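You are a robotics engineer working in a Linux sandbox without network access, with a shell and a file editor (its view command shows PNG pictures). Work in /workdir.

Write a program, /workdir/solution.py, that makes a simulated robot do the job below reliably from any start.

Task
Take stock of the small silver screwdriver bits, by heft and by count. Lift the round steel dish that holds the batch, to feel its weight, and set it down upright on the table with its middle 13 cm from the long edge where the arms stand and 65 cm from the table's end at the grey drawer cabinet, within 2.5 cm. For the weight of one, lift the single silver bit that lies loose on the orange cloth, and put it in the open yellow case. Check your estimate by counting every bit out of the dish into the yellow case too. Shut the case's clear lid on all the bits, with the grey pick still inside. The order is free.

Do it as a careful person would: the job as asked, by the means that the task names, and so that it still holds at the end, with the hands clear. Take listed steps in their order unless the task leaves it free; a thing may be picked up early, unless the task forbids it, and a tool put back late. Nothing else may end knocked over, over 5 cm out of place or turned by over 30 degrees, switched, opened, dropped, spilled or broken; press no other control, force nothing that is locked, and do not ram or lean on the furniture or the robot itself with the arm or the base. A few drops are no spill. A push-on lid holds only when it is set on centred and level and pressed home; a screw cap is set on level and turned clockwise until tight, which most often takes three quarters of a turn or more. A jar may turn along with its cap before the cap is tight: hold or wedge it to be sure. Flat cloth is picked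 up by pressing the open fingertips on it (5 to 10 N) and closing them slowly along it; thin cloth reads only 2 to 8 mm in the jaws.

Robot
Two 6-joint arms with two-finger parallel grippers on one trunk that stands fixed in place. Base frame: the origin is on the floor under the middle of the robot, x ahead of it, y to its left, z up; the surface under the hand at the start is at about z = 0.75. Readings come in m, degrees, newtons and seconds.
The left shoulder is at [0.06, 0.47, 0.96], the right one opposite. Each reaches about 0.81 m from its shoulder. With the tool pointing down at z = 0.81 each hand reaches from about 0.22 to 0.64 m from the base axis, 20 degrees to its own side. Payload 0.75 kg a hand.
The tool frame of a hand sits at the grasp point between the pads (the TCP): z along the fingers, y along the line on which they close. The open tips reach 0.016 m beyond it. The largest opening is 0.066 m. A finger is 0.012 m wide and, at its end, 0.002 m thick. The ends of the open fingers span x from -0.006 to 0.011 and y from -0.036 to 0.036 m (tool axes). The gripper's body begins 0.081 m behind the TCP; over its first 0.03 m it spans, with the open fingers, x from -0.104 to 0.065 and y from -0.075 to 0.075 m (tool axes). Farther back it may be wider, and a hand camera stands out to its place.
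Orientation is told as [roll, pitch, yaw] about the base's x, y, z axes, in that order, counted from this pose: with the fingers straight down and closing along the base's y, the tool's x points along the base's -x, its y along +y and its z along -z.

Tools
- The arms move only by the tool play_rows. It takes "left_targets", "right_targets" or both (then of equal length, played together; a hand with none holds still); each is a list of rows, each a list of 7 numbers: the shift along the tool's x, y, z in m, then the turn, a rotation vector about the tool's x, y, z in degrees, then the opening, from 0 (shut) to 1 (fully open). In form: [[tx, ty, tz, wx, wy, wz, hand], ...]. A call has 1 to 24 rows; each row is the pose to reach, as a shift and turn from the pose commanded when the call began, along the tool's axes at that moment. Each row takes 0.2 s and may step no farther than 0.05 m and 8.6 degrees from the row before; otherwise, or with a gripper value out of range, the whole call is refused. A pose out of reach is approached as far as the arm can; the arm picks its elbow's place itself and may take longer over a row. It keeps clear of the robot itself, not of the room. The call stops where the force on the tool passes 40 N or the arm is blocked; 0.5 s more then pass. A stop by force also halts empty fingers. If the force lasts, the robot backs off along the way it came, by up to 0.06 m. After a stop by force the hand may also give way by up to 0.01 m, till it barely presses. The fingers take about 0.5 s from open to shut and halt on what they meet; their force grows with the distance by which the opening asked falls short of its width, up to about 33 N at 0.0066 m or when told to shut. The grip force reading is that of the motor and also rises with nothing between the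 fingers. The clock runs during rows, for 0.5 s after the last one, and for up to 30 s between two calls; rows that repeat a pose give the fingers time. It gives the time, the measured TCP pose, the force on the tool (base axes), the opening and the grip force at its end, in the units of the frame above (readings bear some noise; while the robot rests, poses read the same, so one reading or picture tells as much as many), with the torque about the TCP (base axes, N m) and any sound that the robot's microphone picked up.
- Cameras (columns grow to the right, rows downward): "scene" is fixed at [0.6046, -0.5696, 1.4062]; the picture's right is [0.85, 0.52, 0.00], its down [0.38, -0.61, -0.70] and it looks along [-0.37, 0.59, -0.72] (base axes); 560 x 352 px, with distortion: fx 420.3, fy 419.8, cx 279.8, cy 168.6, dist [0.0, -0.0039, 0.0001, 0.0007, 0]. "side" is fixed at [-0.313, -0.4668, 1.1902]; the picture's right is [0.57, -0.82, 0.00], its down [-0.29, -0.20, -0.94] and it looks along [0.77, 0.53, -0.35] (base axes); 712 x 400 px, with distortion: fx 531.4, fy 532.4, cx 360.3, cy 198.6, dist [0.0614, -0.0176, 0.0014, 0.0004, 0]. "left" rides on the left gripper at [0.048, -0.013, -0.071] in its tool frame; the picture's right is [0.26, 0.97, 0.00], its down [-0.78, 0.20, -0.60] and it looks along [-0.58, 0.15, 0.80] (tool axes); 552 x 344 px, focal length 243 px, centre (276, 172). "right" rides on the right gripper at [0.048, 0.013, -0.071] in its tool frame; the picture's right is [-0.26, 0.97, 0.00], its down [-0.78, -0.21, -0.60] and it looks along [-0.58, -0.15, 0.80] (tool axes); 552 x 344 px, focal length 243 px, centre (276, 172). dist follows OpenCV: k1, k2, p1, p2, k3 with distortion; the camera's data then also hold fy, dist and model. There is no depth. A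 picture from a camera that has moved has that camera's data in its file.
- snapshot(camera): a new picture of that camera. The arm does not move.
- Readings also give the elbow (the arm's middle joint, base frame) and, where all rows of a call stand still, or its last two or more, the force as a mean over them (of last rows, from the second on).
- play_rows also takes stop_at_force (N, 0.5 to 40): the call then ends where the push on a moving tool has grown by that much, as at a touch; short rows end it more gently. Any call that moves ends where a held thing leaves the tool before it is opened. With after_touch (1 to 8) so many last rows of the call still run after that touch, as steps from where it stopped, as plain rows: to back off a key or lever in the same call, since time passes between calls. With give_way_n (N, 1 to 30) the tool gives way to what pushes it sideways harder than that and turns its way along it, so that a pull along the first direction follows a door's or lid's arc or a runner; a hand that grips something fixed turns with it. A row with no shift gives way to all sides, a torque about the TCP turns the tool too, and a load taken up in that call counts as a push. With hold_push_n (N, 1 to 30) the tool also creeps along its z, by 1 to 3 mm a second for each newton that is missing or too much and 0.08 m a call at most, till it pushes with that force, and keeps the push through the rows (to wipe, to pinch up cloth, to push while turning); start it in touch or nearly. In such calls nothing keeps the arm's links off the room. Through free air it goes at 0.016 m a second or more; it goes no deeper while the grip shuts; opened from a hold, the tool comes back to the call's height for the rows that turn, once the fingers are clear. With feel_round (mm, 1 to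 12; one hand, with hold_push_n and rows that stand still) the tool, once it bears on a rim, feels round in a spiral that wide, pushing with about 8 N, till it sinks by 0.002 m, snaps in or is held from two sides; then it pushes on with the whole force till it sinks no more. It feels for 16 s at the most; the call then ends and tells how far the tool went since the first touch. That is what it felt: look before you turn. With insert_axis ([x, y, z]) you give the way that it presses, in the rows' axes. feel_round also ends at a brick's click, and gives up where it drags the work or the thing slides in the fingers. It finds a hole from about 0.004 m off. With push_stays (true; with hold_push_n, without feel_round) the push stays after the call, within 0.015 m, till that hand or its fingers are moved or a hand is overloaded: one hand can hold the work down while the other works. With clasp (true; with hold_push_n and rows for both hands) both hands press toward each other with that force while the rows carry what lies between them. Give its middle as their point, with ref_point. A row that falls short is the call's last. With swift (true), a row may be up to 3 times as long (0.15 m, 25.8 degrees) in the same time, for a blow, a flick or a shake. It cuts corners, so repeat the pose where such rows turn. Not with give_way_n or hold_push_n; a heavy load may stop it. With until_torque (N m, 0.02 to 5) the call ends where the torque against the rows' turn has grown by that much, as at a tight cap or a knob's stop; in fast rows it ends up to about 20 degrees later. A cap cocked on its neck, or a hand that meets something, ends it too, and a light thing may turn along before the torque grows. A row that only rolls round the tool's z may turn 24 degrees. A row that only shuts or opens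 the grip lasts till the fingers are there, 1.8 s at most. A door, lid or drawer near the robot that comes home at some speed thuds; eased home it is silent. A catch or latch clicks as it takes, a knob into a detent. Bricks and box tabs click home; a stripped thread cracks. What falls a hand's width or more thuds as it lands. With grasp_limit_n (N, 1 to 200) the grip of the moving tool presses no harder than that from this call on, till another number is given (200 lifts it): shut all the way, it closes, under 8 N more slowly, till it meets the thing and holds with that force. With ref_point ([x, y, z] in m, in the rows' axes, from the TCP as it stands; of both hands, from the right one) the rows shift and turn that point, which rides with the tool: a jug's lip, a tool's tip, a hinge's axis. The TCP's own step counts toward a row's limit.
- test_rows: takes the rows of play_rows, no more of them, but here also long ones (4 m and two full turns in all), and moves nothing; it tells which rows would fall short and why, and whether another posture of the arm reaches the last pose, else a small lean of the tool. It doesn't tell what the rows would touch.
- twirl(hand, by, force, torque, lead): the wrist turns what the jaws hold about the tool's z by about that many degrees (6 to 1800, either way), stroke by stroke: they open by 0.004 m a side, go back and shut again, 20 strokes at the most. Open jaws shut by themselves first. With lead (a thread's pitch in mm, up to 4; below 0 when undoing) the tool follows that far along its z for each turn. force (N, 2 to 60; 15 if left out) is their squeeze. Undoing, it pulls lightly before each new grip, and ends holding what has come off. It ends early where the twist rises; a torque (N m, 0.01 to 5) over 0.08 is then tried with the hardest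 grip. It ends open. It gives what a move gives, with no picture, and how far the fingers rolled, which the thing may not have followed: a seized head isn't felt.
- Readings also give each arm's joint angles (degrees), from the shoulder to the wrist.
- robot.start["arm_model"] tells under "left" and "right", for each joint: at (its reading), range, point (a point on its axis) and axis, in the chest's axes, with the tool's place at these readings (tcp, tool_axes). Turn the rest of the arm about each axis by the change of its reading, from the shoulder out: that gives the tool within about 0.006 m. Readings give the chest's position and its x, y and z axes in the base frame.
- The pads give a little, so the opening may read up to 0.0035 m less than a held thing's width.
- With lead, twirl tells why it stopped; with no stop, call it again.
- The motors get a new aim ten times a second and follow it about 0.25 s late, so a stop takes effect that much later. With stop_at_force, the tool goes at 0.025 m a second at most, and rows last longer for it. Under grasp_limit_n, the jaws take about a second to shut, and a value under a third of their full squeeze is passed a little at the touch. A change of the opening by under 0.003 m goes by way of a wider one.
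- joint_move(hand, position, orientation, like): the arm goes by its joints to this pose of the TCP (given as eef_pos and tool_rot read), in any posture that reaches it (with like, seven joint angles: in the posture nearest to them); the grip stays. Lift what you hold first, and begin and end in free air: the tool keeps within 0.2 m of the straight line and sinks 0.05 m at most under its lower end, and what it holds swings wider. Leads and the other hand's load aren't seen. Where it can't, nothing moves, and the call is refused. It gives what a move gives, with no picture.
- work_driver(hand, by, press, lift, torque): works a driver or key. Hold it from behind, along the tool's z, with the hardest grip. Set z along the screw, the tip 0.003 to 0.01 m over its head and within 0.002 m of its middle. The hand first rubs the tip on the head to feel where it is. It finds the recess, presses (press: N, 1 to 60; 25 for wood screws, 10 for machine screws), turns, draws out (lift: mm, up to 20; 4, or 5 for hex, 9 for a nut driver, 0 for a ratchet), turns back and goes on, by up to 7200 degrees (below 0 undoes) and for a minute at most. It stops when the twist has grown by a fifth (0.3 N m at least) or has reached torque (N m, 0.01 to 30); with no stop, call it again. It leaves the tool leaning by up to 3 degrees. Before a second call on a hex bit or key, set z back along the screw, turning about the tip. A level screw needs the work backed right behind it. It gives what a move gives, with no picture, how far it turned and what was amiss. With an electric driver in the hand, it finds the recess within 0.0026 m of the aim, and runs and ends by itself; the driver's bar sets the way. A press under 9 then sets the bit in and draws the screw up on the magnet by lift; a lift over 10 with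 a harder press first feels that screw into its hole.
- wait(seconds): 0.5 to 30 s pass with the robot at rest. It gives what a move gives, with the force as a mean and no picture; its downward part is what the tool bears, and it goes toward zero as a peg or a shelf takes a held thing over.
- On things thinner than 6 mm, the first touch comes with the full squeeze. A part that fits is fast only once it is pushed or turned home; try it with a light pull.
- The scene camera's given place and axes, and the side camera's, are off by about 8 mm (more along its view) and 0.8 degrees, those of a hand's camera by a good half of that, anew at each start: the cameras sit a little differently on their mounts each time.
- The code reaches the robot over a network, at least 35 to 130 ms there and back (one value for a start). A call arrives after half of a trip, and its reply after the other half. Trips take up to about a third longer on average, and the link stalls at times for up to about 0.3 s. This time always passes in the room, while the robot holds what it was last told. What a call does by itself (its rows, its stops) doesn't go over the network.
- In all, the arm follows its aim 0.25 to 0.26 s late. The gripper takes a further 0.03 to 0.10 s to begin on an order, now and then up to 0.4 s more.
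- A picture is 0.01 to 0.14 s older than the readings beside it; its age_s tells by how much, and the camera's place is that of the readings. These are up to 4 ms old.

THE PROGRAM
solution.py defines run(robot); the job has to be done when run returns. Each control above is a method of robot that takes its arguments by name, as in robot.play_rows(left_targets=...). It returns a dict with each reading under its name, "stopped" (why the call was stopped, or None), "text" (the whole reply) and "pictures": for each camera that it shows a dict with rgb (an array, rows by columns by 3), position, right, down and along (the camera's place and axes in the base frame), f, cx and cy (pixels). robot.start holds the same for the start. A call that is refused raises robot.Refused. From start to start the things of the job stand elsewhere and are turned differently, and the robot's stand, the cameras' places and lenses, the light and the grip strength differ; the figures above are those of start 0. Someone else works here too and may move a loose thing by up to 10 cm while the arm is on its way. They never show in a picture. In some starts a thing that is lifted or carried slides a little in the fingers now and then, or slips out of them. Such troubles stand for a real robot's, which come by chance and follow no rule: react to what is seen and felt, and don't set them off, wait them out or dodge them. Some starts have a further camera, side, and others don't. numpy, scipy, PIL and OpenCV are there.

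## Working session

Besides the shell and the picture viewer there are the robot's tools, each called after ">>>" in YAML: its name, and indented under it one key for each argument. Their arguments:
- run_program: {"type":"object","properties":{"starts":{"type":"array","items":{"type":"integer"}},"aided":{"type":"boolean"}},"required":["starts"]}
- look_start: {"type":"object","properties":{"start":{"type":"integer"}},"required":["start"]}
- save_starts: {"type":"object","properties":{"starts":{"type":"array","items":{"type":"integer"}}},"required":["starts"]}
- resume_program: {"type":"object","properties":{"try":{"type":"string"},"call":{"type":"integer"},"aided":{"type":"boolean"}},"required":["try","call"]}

Start 0 reads:
time_s: 0.0
left_eef_pos: [0.2849, 0.0567, 1.049]
left_tool_rot: [0.6, 0.3, 0.0]
left_wrist_force: [0.2, 0.5, 0.8]
left_wrist_torque: [0.01, 0.02, 0.0]
left_finger_gap: 0.066
left_gripper_force: 0.1
left_joint angles: [61.5, 23.7, 0.0, 59.1, 0.0, 97.9, 61.4]
left_elbow: [0.1438, 0.3158, 1.211]
right_eef_pos: [0.353, -0.2242, 1.0288]
right_tool_rot: [-0.3, 0.5, -0.1]
right_wrist_force: [-0.3, -1.0, 1.3]
right_wrist_torque: [-0.02, -0.05, 0.0]
right_finger_gap: 0.066
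right_gripper_force: 0.0
right_joint angles: [40.0, 5.0, 0.0, 89.8, 0.1, 85.8, 40.0]
right_elbow: [0.1249, -0.4149, 1.2538]
chest position: [0.0, -0.0001, 0.9599]
chest axes: [[1.0, -0.0002, 0.0], [0.0002, 1.0, 0.0], [0.0, 0.0, 1.0]]
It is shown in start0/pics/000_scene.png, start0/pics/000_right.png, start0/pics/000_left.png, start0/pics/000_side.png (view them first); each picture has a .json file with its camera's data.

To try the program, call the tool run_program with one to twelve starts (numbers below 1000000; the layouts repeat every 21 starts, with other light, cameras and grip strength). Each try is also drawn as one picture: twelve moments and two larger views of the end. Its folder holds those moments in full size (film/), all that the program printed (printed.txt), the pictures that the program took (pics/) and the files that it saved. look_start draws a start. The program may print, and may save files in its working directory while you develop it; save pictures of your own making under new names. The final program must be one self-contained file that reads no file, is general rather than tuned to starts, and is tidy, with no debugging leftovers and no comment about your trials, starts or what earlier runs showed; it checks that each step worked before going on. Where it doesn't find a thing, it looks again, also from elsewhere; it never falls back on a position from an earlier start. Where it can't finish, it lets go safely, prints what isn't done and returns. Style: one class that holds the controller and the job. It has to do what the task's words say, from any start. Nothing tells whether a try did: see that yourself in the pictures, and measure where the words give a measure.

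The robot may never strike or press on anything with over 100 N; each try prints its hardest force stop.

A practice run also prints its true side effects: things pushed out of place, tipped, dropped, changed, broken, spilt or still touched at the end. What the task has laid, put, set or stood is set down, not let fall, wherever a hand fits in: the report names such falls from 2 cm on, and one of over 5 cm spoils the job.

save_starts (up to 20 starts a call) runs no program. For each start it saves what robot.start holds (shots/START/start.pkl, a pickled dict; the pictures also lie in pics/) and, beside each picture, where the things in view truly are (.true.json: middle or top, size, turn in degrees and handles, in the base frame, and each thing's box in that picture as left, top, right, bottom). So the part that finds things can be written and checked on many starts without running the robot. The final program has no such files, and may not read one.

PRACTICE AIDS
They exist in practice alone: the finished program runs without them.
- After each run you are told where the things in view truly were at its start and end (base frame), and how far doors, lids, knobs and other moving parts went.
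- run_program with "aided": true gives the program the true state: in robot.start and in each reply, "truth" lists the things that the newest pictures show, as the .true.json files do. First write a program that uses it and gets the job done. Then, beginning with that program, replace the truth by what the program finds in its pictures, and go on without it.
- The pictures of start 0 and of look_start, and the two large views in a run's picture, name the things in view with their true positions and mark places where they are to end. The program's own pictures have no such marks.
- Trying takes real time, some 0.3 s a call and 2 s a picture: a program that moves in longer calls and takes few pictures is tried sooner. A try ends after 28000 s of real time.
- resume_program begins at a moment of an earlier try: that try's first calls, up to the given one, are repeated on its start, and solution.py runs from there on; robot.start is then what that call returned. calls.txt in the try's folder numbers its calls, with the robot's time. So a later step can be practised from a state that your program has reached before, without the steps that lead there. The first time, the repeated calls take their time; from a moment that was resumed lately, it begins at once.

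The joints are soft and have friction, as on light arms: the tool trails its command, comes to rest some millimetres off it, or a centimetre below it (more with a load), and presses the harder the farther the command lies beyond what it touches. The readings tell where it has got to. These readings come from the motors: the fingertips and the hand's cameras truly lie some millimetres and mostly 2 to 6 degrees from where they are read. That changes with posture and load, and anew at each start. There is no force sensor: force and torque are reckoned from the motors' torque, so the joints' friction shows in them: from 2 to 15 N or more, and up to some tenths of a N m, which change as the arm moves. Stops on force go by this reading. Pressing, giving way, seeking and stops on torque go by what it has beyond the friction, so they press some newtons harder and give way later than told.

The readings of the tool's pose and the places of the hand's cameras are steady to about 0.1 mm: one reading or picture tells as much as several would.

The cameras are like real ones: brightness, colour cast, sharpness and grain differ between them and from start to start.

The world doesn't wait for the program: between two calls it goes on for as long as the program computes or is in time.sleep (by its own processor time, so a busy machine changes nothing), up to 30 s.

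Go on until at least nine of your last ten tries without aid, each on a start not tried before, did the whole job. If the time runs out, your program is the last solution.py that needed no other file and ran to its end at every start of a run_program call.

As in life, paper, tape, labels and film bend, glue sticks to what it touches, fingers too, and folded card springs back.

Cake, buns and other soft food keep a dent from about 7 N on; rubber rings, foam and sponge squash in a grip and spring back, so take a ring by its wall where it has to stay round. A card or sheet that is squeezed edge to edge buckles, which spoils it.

```bash
cd /workdir; ls -laR . | head -50; cat start0/pics/*.json; nproc; free -g; python3 -c "import cv2,scipy,numpy;print(cv2.__version__,scipy.__version__,numpy.__version__)"; pip list 2>/dev/null
```

```text
.:
total 16
drwxr-xr-x  4 agent agent 4096 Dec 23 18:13 .
drwxr-xr-x 22 root  root  4096 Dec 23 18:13 ..
drwxr-xr-x  2 agent agent 4096 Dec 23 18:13 pics
drwxr-xr-x  3 agent agent 4096 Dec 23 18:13 start0

./pics:
total 8
drwxr-xr-x 2 agent agent 4096 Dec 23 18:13 .
drwxr-xr-x 4 agent agent 4096 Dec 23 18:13 ..

./start0:
total 12
drwxr-xr-x 3 agent agent 4096 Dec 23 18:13 .
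drwxr-xr-x 4 agent agent 4096 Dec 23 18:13 ..
drwxr-xr-x 2 agent agent 4096 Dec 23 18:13 pics

./start0/pics:
total 1224
drwxr-xr-x 2 agent agent   4096 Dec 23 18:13 .
drwxr-xr-x 3 agent agent   4096 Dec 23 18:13 ..
-rw-r--r-- 1 agent agent    197 Jan  1  1970 000_left.json
-rw-r--r-- 1 agent agent 291633 Jan  1  1970 000_left.png
-rw-r--r-- 1 agent agent    199 Jan  1  1970 000_right.json
-rw-r--r-- 1 agent agent 277841 Jan  1  1970 000_right.png
-rw-r--r-- 1 agent agent    272 Jan  1  1970 000_scene.json
-rw-r--r-- 1 agent agent 286600 Jan  1  1970 000_scene.png
-rw-r--r-- 1 agent agent    276 Jan  1  1970 000_side.json
-rw-r--r-- 1 agent agent 365464 Jan  1  1970 000_side.png
{"position": [0.2378, 0.044, 1.1195], "right": [-0.2556, 0.9667, 0.0097], "down": [0.7784, 0.1999, 0.5951], "along": [0.5733, 0.1596, -0.8036], "f": 243.2, "cx": 276.0, "cy": 172.0, "age_s": 0.041}{"position": [0.3052, -0.2106, 1.0999], "right": [0.2581, 0.9661, -0.0093], "down": [0.7804, -0.2028, 0.5916], "along": [0.5696, -0.16, -0.8062], "f": 243.2, "cx": 276.0, "cy": 172.0, "age_s": 0.033}{"position": [0.6046, -0.5696, 1.4062], "right": [0.8514, 0.5245, 0.0], "down": [0.3761, -0.6105, -0.697], "along": [-0.3656, 0.5934, -0.7171], "f": 420.3, "cx": 279.8, "cy": 168.6, "fy": 419.8, "dist": [0.0, -0.0039, 0.0001, 0.0007, 0], "model": "radial", "age_s": 0.098}{"position": [-0.313, -0.4668, 1.1902], "right": [0.5685, -0.8227, 0.0], "down": [-0.291, -0.2011, -0.9354], "along": [0.7695, 0.5317, -0.3537], "f": 531.4, "cx": 360.3, "cy": 198.6, "fy": 532.4, "dist": [0.0614, -0.0176, 0.0014, 0.0004, 0], "model": "radial", "age_s": 0.054}2
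               total        used        free      shared  buff/cache   available
Mem:               3           0           3           0           0           3
Swap:              0           0           0
4.12.0 1.16.1 2.3.5
```

View /workdir/start0/pics/000_scene.png

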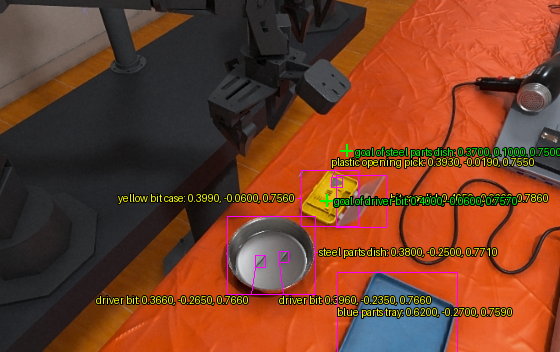

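View /workdir/start0/pics/000_right.png

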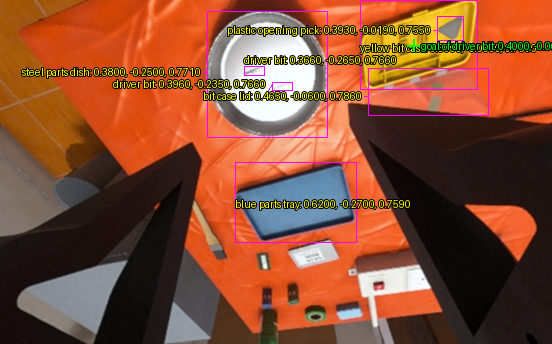

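View /workdir/start0/pics/000_left.png

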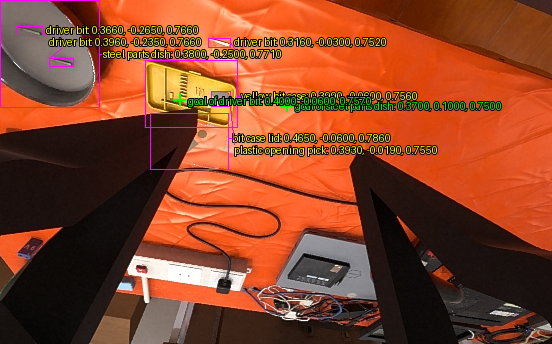

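View /workdir/start0/pics/000_side.png

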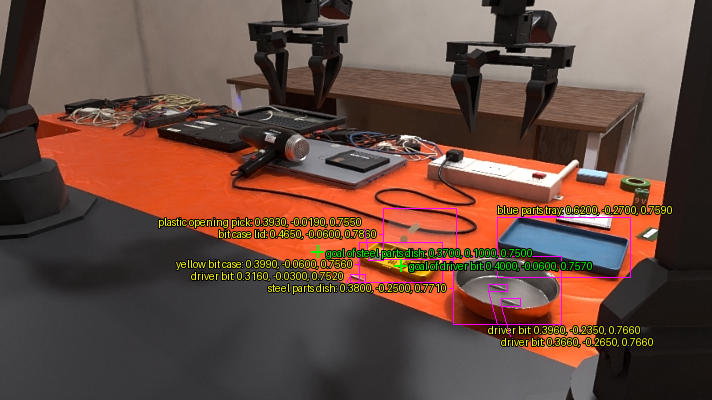

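>>> save_starts:
  starts: [0,1,2,3,4,5,6,7,8,9,10,11,12,13,14,15,16,17,18,19]

```text
shots/0: start.pkl, pics/000_scene.true.json, pics/000_right.true.json, pics/000_left.true.json, pics/000_side.true.json
shots/1: start.pkl, pics/000_scene.true.json, pics/000_right.true.json, pics/000_left.true.json, pics/000_side.true.json
shots/2: start.pkl, pics/000_scene.true.json, pics/000_right.true.json, pics/000_left.true.json, pics/000_side.true.json
shots/3: start.pkl, pics/000_scene.true.json, pics/000_right.true.json, pics/000_left.true.json, pics/000_side.true.json
shots/4: start.pkl, pics/000_scene.true.json, pics/000_right.true.json, pics/000_left.true.json, pics/000_side.true.json
shots/5: start.pkl, pics/000_scene.true.json, pics/000_right.true.json, pics/000_left.true.json, pics/000_side.true.json
shots/6: start.pkl, pics/000_scene.true.json, pics/000_right.true.json, pics/000_left.true.json, pics/000_side.true.json
shots/7: start.pkl, pics/000_scene.true.json, pics/000_right.true.json, pics/000_left.true.json, pics/000_side.true.json
shots/8: start.pkl, pics/000_scene.true.json, pics/000_right.true.json, pics/000_left.true.json, pics/000_side.true.json
shots/9: start.pkl, pics/000_scene.true.json, pics/000_right.true.json, pics/000_left.true.json, pics/000_side.true.json
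shots/10: start.pkl, pics/000_scene.true.json, pics/000_right.true.json, pics/000_left.true.json, pics/000_side.true.json
shots/11: start.pkl, pics/000_scene.true.json, pics/000_right.true.json, pics/000_left.true.json, pics/000_side.true.json
shots/12: start.pkl, pics/000_scene.true.json, pics/000_right.true.json, pics/000_left.true.json, pics/000_side.true.json
shots/13: start.pkl, pics/000_scene.true.json, pics/000_right.true.json, pics/000_left.true.json, pics/000_side.true.json
shots/14: start.pkl, pics/000_scene.true.json, pics/000_right.true.json, pics/000_left.true.json, pics/000_side.true.json
shots/15: start.pkl, pics/000_scene.true.json, pics/000_right.true.json, pics/000_left.true.json, pics/000_side.true.json
shots/16: start.pkl, pics/000_scene.true.json, pics/000_right.true.json, pics/000_left.true.json, pics/000_side.true.json
shots/17: start.pkl, pics/000_scene.true.json, pics/000_right.true.json, pics/000_left.true.json, pics/000_side.true.json
shots/18: start.pkl, pics/000_scene.true.json, pics/000_right.true.json, pics/000_left.true.json, pics/000_side.true.json
shots/19: start.pkl, pics/000_scene.true.json, pics/000_right.true.json, pics/000_left.true.json, pics/000_side.true.json
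```

>>> save_starts:
  starts: [20,21,22,23,24,25,26,27,28,29,30,31,32,33,34,35,36,37,38,39]

```text
shots/20: start.pkl, pics/000_scene.true.json, pics/000_right.true.json, pics/000_left.true.json, pics/000_side.true.json
shots/21: start.pkl, pics/000_scene.true.json, pics/000_right.true.json, pics/000_left.true.json, pics/000_side.true.json
shots/22: start.pkl, pics/000_scene.true.json, pics/000_right.true.json, pics/000_left.true.json, pics/000_side.true.json
shots/23: start.pkl, pics/000_scene.true.json, pics/000_right.true.json, pics/000_left.true.json, pics/000_side.true.json
shots/24: start.pkl, pics/000_scene.true.json, pics/000_right.true.json, pics/000_left.true.json, pics/000_side.true.json
shots/25: start.pkl, pics/000_scene.true.json, pics/000_right.true.json, pics/000_left.true.json, pics/000_side.true.json
shots/26: start.pkl, pics/000_scene.true.json, pics/000_right.true.json, pics/000_left.true.json, pics/000_side.true.json
shots/27: start.pkl, pics/000_scene.true.json, pics/000_right.true.json, pics/000_left.true.json, pics/000_side.true.json
shots/28: start.pkl, pics/000_scene.true.json, pics/000_right.true.json, pics/000_left.true.json, pics/000_side.true.json
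shots/29: start.pkl, pics/000_scene.true.json, pics/000_right.true.json, pics/000_left.true.json, pics/000_side.true.json
shots/30: start.pkl, pics/000_scene.true.json, pics/000_right.true.json, pics/000_left.true.json, pics/000_side.true.json
shots/31: start.pkl, pics/000_scene.true.json, pics/000_right.true.json, pics/000_left.true.json, pics/000_side.true.json
shots/32: start.pkl, pics/000_scene.true.json, pics/000_right.true.json, pics/000_left.true.json, pics/000_side.true.json
shots/33: start.pkl, pics/000_scene.true.json, pics/000_right.true.json, pics/000_left.true.json, pics/000_side.true.json
shots/34: start.pkl, pics/000_scene.true.json, pics/000_right.true.json, pics/000_left.true.json, pics/000_side.true.json
shots/35: start.pkl, pics/000_scene.true.json, pics/000_right.true.json, pics/000_left.true.json, pics/000_side.true.json
shots/36: start.pkl, pics/000_scene.true.json, pics/000_right.true.json, pics/000_left.true.json, pics/000_side.true.json
shots/37: start.pkl, pics/000_scene.true.json, pics/000_right.true.json, pics/000_left.true.json, pics/000_side.true.json
shots/38: start.pkl, pics/000_scene.true.json, pics/000_right.true.json, pics/000_left.true.json, pics/000_side.true.json
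shots/39: start.pkl, pics/000_scene.true.json, pics/000_right.true.json, pics/000_left.true.json, pics/000_side.true.json
```

```bash
cd /workdir; ls -la shots/0 shots/0/pics; for c in scene right left side; do cat shots/0/pics/000_$c.true.json; echo; done; python3 -c "
import pickle
d=pickle.load(open('shots/0/start.pkl','rb'))
for k,v in d.items():
    if k=='pictures':
        for c,p in v.items(): print(c,{a:(b.shape if hasattr(b,'shape') and b.ndim==3 else b) for a,b in p.items()})
    else: print(k,repr(v))
"
```

```text
shots/0:
total 2544
drwxr-xr-x  3 agent agent    4096 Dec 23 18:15 .
drwxr-xr-x 42 agent agent    4096 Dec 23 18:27 ..
drwxr-xr-x  2 agent agent    4096 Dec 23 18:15 pics
-rw-r--r--  1 agent agent 2590349 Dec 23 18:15 start.pkl

shots/0/pics:
total 1252
drwxr-xr-x 2 agent agent   4096 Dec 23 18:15 .
drwxr-xr-x 3 agent agent   4096 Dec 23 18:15 ..
-rw-r--r-- 1 agent agent    197 Jan  1  1970 000_left.json
-rw-r--r-- 1 agent agent 294552 Jan  1  1970 000_left.png
-rw-r--r-- 1 agent agent   1543 Jan  1  1970 000_left.true.json
-rw-r--r-- 1 agent agent    199 Jan  1  1970 000_right.json
-rw-r--r-- 1 agent agent 281564 Jan  1  1970 000_right.png
-rw-r--r-- 1 agent agent   1549 Jan  1  1970 000_right.true.json
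-rw-r--r-- 1 agent agent    272 Jan  1  1970 000_scene.json
-rw-r--r-- 1 agent agent 289842 Jan  1  1970 000_scene.png
-rw-r--r-- 1 agent agent   1560 Jan  1  1970 000_scene.true.json
-rw-r--r-- 1 agent agent    276 Jan  1  1970 000_side.json
-rw-r--r-- 1 agent agent 370762 Jan  1  1970 000_side.png
-rw-r--r-- 1 agent agent   1589 Jan  1  1970 000_side.true.json
{"time_s": 0.0, "things": [{"name": "steel parts dish", "centre": [0.38, -0.25, 0.771], "size": [0.15, 0.146, 0.042], "yaw": -90.0, "tilt": 0, "foot_top_z": [0.75, 0.792], "box": [227, 216, 315, 294]}, {"name": "orange work table", "top": [0.69, 0.372, 0.75], "size": [1.825, 0.89], "yaw": -90.0}, {"name": "driver bit", "centre": [0.316, -0.03, 0.752], "size": [0.028, 0.004, 0.005], "yaw": -90.0, "tilt": 30, "foot_top_z": [0.749, 0.755]}, {"name": "yellow bit case", "centre": [0.399, -0.06, 0.756], "size": [0.13, 0.074, 0.013], "yaw": -90.0, "tilt": 0, "foot_top_z": [0.75, 0.763], "box": [301, 170, 358, 226]}, {"name": "driver bit", "centre": [0.396, -0.235, 0.766], "size": [0.028, 0.004, 0.005], "yaw": -90.0, "tilt": 30, "foot_top_z": [0.763, 0.769], "box": [279, 251, 288, 262]}, {"name": "driver bit", "centre": [0.366, -0.265, 0.766], "size": [0.028, 0.004, 0.005], "yaw": -90.0, "tilt": 30, "foot_top_z": [0.763, 0.769], "box": [255, 255, 265, 267]}, {"name": "bit case lid", "centre": [0.465, -0.06, 0.786], "handles": [[0.484, -0.06, 0.815]], "moves": "turns", "axis": [0.0, 1.0, 0.0], "pivot": [0.437, -0.06, 0.759], "now": 125.3, "shut_open": [0.0, 180.0], "box": [336, 175, 386, 227]}, {"name": "plastic opening pick", "centre": [0.393, -0.019, 0.755], "size": [0.028, 0.025, 0.001], "yaw": -90.0, "tilt": 0, "foot_top_z": [0.754, 0.755], "box": [331, 177, 342, 187]}, {"name": "blue parts tray", "centre": [0.62, -0.27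, 0.759], "size": [0.2, 0.14, 0.018], "yaw": -87.0, "tilt": 0, "foot_top_z": [0.75, 0.768], "box": [337, 272, 457, 354]}]}
{"time_s": 0.0, "things": [{"name": "steel parts dish", "centre": [0.38, -0.25, 0.771], "size": [0.15, 0.146, 0.042], "yaw": -90.0, "tilt": 0, "foot_top_z": [0.75, 0.792], "box": [207, 11, 327, 137]}, {"name": "orange work table", "top": [0.69, 0.372, 0.75], "size": [1.825, 0.89], "yaw": -90.0}, {"name": "driver bit", "centre": [0.316, -0.03, 0.752], "size": [0.028, 0.004, 0.005], "yaw": -90.0, "tilt": 30, "foot_top_z": [0.749, 0.755]}, {"name": "yellow bit case", "centre": [0.399, -0.06, 0.756], "size": [0.13, 0.074, 0.013], "yaw": -90.0, "tilt": 0, "foot_top_z": [0.75, 0.763], "box": [360, 0, 477, 89]}, {"name": "driver bit", "centre": [0.396, -0.235, 0.766], "size": [0.028, 0.004, 0.005], "yaw": -90.0, "tilt": 30, "foot_top_z": [0.763, 0.769], "box": [272, 82, 292, 90]}, {"name": "driver bit", "centre": [0.366, -0.265, 0.766], "size": [0.028, 0.004, 0.005], "yaw": -90.0, "tilt": 30, "foot_top_z": [0.763, 0.769], "box": [244, 66, 264, 75]}, {"name": "bit case lid", "centre": [0.465, -0.06, 0.786], "handles": [[0.484, -0.06, 0.815]], "moves": "turns", "axis": [0.0, 1.0, 0.0], "pivot": [0.437, -0.06, 0.759], "now": 125.3, "shut_open": [0.0, 180.0], "box": [368, 68, 488, 115]}, {"name": "plastic opening pick", "centre": [0.393, -0.019, 0.755], "size": [0.028, 0.025, 0.001], "yaw": -90.0, "tilt": 0, "foot_top_z": [0.754, 0.755], "box": [437, 16, 463, 40]}, {"name": "blue parts tray", "centre": [0.62, -0.27, 0.759], "size": [0.2, 0.14, 0.018], "yaw": -87.0, "tilt": 0, "foot_top_z": [0.75, 0.768], "box": [235, 162, 356, 242]}]}
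{"time_s": 0.0, "things": [{"name": "steel parts dish", "centre": [0.38, -0.25, 0.771], "size": [0.15, 0.146, 0.042], "yaw": -90.0, "tilt": 0, "foot_top_z": [0.75, 0.792], "box": [0, 0, 99, 107]}, {"name": "orange work table", "top": [0.69, 0.372, 0.75], "size": [1.825, 0.89], "yaw": -90.0}, {"name": "driver bit", "centre": [0.316, -0.03, 0.752], "size": [0.028, 0.004, 0.005], "yaw": -90.0, "tilt": 30, "foot_top_z": [0.749, 0.755], "box": [208, 38, 230, 47]}, {"name": "yellow bit case", "centre": [0.399, -0.06, 0.756], "size": [0.13, 0.074, 0.013], "yaw": -90.0, "tilt": 0, "foot_top_z": [0.75, 0.763], "box": [145, 60, 237, 127]}, {"name": "driver bit", "centre": [0.396, -0.235, 0.766], "size": [0.028, 0.004, 0.005], "yaw": -90.0, "tilt": 30, "foot_top_z": [0.763, 0.769], "box": [49, 58, 73, 66]}, {"name": "driver bit", "centre": [0.366, -0.265, 0.766], "size": [0.028, 0.004, 0.005], "yaw": -90.0, "tilt": 30, "foot_top_z": [0.763, 0.769], "box": [16, 26, 42, 35]}, {"name": "bit case lid", "centre": [0.465, -0.06, 0.786], "handles": [[0.484, -0.06, 0.815]], "moves": "turns", "axis": [0.0, 1.0, 0.0], "pivot": [0.437, -0.06, 0.759], "now": 125.3, "shut_open": [0.0, 180.0], "box": [150, 113, 228, 169]}, {"name": "plastic opening pick", "centre": [0.393, -0.019, 0.755], "size": [0.028, 0.025, 0.001], "yaw": -90.0, "tilt": 0, "foot_top_z": [0.754, 0.755], "box": [211, 91, 230, 106]}, {"name": "blue parts tray", "centre": [0.62, -0.27, 0.759], "size": [0.2, 0.14, 0.018], "yaw": -87.0, "tilt": 0, "foot_top_z": [0.75, 0.768]}]}
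{"time_s": 0.0, "things": [{"name": "steel parts dish", "centre": [0.38, -0.25, 0.771], "size": [0.15, 0.146, 0.042], "yaw": -90.0, "tilt": 0, "foot_top_z": [0.75, 0.792], "box": [453, 256, 561, 324]}, {"name": "orange work table", "top": [0.69, 0.372, 0.75], "size": [1.825, 0.89], "yaw": -90.0}, {"name": "driver bit", "centre": [0.316, -0.03, 0.752], "size": [0.028, 0.004, 0.005], "yaw": -90.0, "tilt": 30, "foot_top_z": [0.749, 0.755], "box": [350, 274, 365, 282]}, {"name": "yellow bit case", "centre": [0.399, -0.06, 0.756], "size": [0.13, 0.074, 0.013], "yaw": -90.0, "tilt": 0, "foot_top_z": [0.75, 0.763], "box": [359, 242, 442, 282]}, {"name": "driver bit", "centre": [0.396, -0.235, 0.766], "size": [0.028, 0.004, 0.005], "yaw": -90.0, "tilt": 30, "foot_top_z": [0.763, 0.769], "box": [488, 284, 507, 291]}, {"name": "driver bit", "centre": [0.366, -0.265, 0.766], "size": [0.028, 0.004, 0.005], "yaw": -90.0, "tilt": 30, "foot_top_z": [0.763, 0.769], "box": [501, 298, 520, 306]}, {"name": "bit case lid", "centre": [0.465, -0.06, 0.786], "handles": [[0.484, -0.06, 0.815]], "moves": "turns", "axis": [0.0, 1.0, 0.0], "pivot": [0.437, -0.06, 0.759], "now": 125.3, "shut_open": [0.0, 180.0], "box": [383, 208, 456, 259]}, {"name": "plastic opening pick", "centre": [0.393, -0.019, 0.755], "size": [0.028, 0.025, 0.001], "yaw": -90.0, "tilt": 0, "foot_top_z": [0.754, 0.755], "box": [368, 253, 383, 260]}, {"name": "blue parts tray", "centre": [0.62, -0.27, 0.759], "size": [0.2, 0.14, 0.018], "yaw": -87.0, "tilt": 0, "foot_top_z": [0.75, 0.768], "box": [497, 217, 630, 277]}]}
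stopped None
text 'time_s: 0.0\nleft_eef_pos: [0.2849, 0.0567, 1.049]\nleft_tool_rot: [0.6, 0.3, 0.0]\nleft_wrist_force: [0.2, 0.5, 0.8]\nleft_wrist_torque: [0.01, 0.02, 0.0]\nleft_finger_gap: 0.066\nleft_gripper_force: 0.1\nleft_joint angles: [61.5, 23.7, 0.0, 59.1, 0.0, 97.9, 61.4]\nleft_elbow: [0.1438, 0.3158, 1.211]\nright_eef_pos: [0.353, -0.2242, 1.0288]\nright_tool_rot: [-0.3, 0.5, -0.1]\nright_wrist_force: [-0.3, -1.0, 1.3]\nright_wrist_torque: [-0.02, -0.05, 0.0]\nright_finger_gap: 0.066\nright_gripper_force: 0.0\nright_joint angles: [40.0, 5.0, 0.0, 89.8, 0.1, 85.8, 40.0]\nright_elbow: [0.1249, -0.4149, 1.2538]\nchest position: [0.0, -0.0001, 0.9599]\nchest axes: [[1.0, -0.0002, 0.0], [0.0002, 1.0, 0.0], [0.0, 0.0, 1.0]]'
time_s 0.0
left_eef_pos [0.2849, 0.0567, 1.049]
left_tool_rot [0.6, 0.3, 0.0]
left_wrist_force [0.2, 0.5, 0.8]
left_wrist_torque [0.01, 0.02, 0.0]
left_finger_gap 0.066
left_gripper_force 0.1
left_joint angles [61.5, 23.7, 0.0, 59.1, 0.0, 97.9, 61.4]
left_elbow [0.1438, 0.3158, 1.211]
right_eef_pos [0.353, -0.2242, 1.0288]
right_tool_rot [-0.3, 0.5, -0.1]
right_wrist_force [-0.3, -1.0, 1.3]
right_wrist_torque [-0.02, -0.05, 0.0]
right_finger_gap 0.066
right_gripper_force 0.0
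right_joint angles [40.0, 5.0, 0.0, 89.8, 0.1, 85.8, 40.0]
right_elbow [0.1249, -0.4149, 1.2538]
chest position [0.0, -0.0001, 0.9599]
chest axes [[1.0, -0.0002, 0.0], [0.0002, 1.0, 0.0], [0.0, 0.0, 1.0]]
scene {'position': array([ 0.6046, -0.5696,  1.4062]), 'right': array([0.8514, 0.5245, 0.    ]), 'down': array([ 0.3761, -0.6105, -0.697 ]), 'along': array([-0.3656,  0.5934, -0.7171]), 'f': 420.3, 'cx': 279.8, 'cy': 168.6, 'fy': 419.8, 'dist': array([ 0.    , -0.0039,  0.0001,  0.0007,  0.    ]), 'model': 'radial', 'age_s': 0.098, 'rgb': (352, 560, 3)}
right {'position': array([ 0.3052, -0.2106,  1.0999]), 'right': array([ 0.2581,  0.9661, -0.0093]), 'down': array([ 0.7804, -0.2028,  0.5916]), 'along': array([ 0.5696, -0.16  , -0.8062]), 'f': 243.2, 'cx': 276.0, 'cy': 172.0, 'age_s': 0.033, 'rgb': (344, 552, 3)}
left {'position': array([0.2378, 0.044 , 1.1195]), 'right': array([-0.2556,  0.9667,  0.0097]), 'down': array([0.7784, 0.1999, 0.5951]), 'along': array([ 0.5733,  0.1596, -0.8036]), 'f': 243.2, 'cx': 276.0, 'cy': 172.0, 'age_s': 0.041, 'rgb': (344, 552, 3)}
side {'position': array([-0.313 , -0.4668,  1.1902]), 'right': array([ 0.5685, -0.8227,  0.    ]), 'down': array([-0.291 , -0.2011, -0.9354]), 'along': array([ 0.7695,  0.5317, -0.3537]), 'f': 531.4, 'cx': 360.3, 'cy': 198.6, 'fy': 532.4, 'dist': array([ 0.0614, -0.0176,  0.0014,  0.0004,  0.    ]), 'model': 'radial', 'age_s': 0.054, 'rgb': (400, 712, 3)}
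arm_model {'left': {'at': [61.47, 23.68, 0.0, 59.07, -0.01, 97.92, 61.39], 'range': [[-175.0, 175.0], [-104.0, 70.0], [0.0, 0.0], [2.0, 178.0], [-175.0, 175.0], [-105.0, 126.0], [-175.0, 175.0]], 'point': [[0.06, 0.47, -0.0481], [0.06, 0.47, 0.0], [0.06, 0.47, 0.0], [0.1436, 0.3162, 0.2508], [0.2384, 0.1419, 0.2761], [0.2858, 0.0548, 0.2887], [0.2852, 0.0559, 0.1839]], 'axis': [[0.0, 0.0, -1.0], [0.8785, 0.4777, 0.0], [0.0, 0.0, 0.0], [0.8785, 0.4777, 0.0], [-0.4739, 0.8715, -0.1262], [0.8785, 0.4777, 0.0002], [0.0054, -0.0103, 0.9999]], 'slides': [False, False, False, False, False, False, False], 'tcp': [0.2848, 0.0568, 0.089], 'tool_axes': [[-1.0, 0.0006, 0.0046], [0.0006, 0.9999, 0.0103], [-0.0046, 0.0103, -0.9999]]}, 'right': {'at': [39.96, 5.01, 0.0, 89.81, 0.08, 85.78, 40.05], 'range': [[-175.0, 175.0], [-104.0, 70.0], [0.0, 0.0], [2.0, 178.0], [-175.0, 175.0], [-105.0, 126.0], [-175.0, 175.0]], 'point': [[0.06, -0.47, -0.048], [0.06, -0.47, 0.0], [0.06, -0.47, 0.0], [0.1256, -0.4151, 0.2936], [0.2783, -0.287, 0.2768], [0.3547, -0.223, 0.2684], [0.3537, -0.2236, 0.1637]], 'axis': [[0.0, 0.0, 1.0], [-0.6423, 0.7664, 0.0], [0.0, 0.0, 0.0], [-0.6423, 0.7664, 0.0], [0.7637, 0.64, -0.0841], [-0.6422, 0.7665, 0.0014], [-0.009, -0.0058, -0.9999]], 'slides': [False, False, False, False, False, False, False], 'tcp': [0.353, -0.2242, 0.0687], 'tool_axes': [[-1.0, 0.0024, 0.0082], [0.0023, 1.0, -0.0058], [-0.0082, -0.0058, -1.0]]}}
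```

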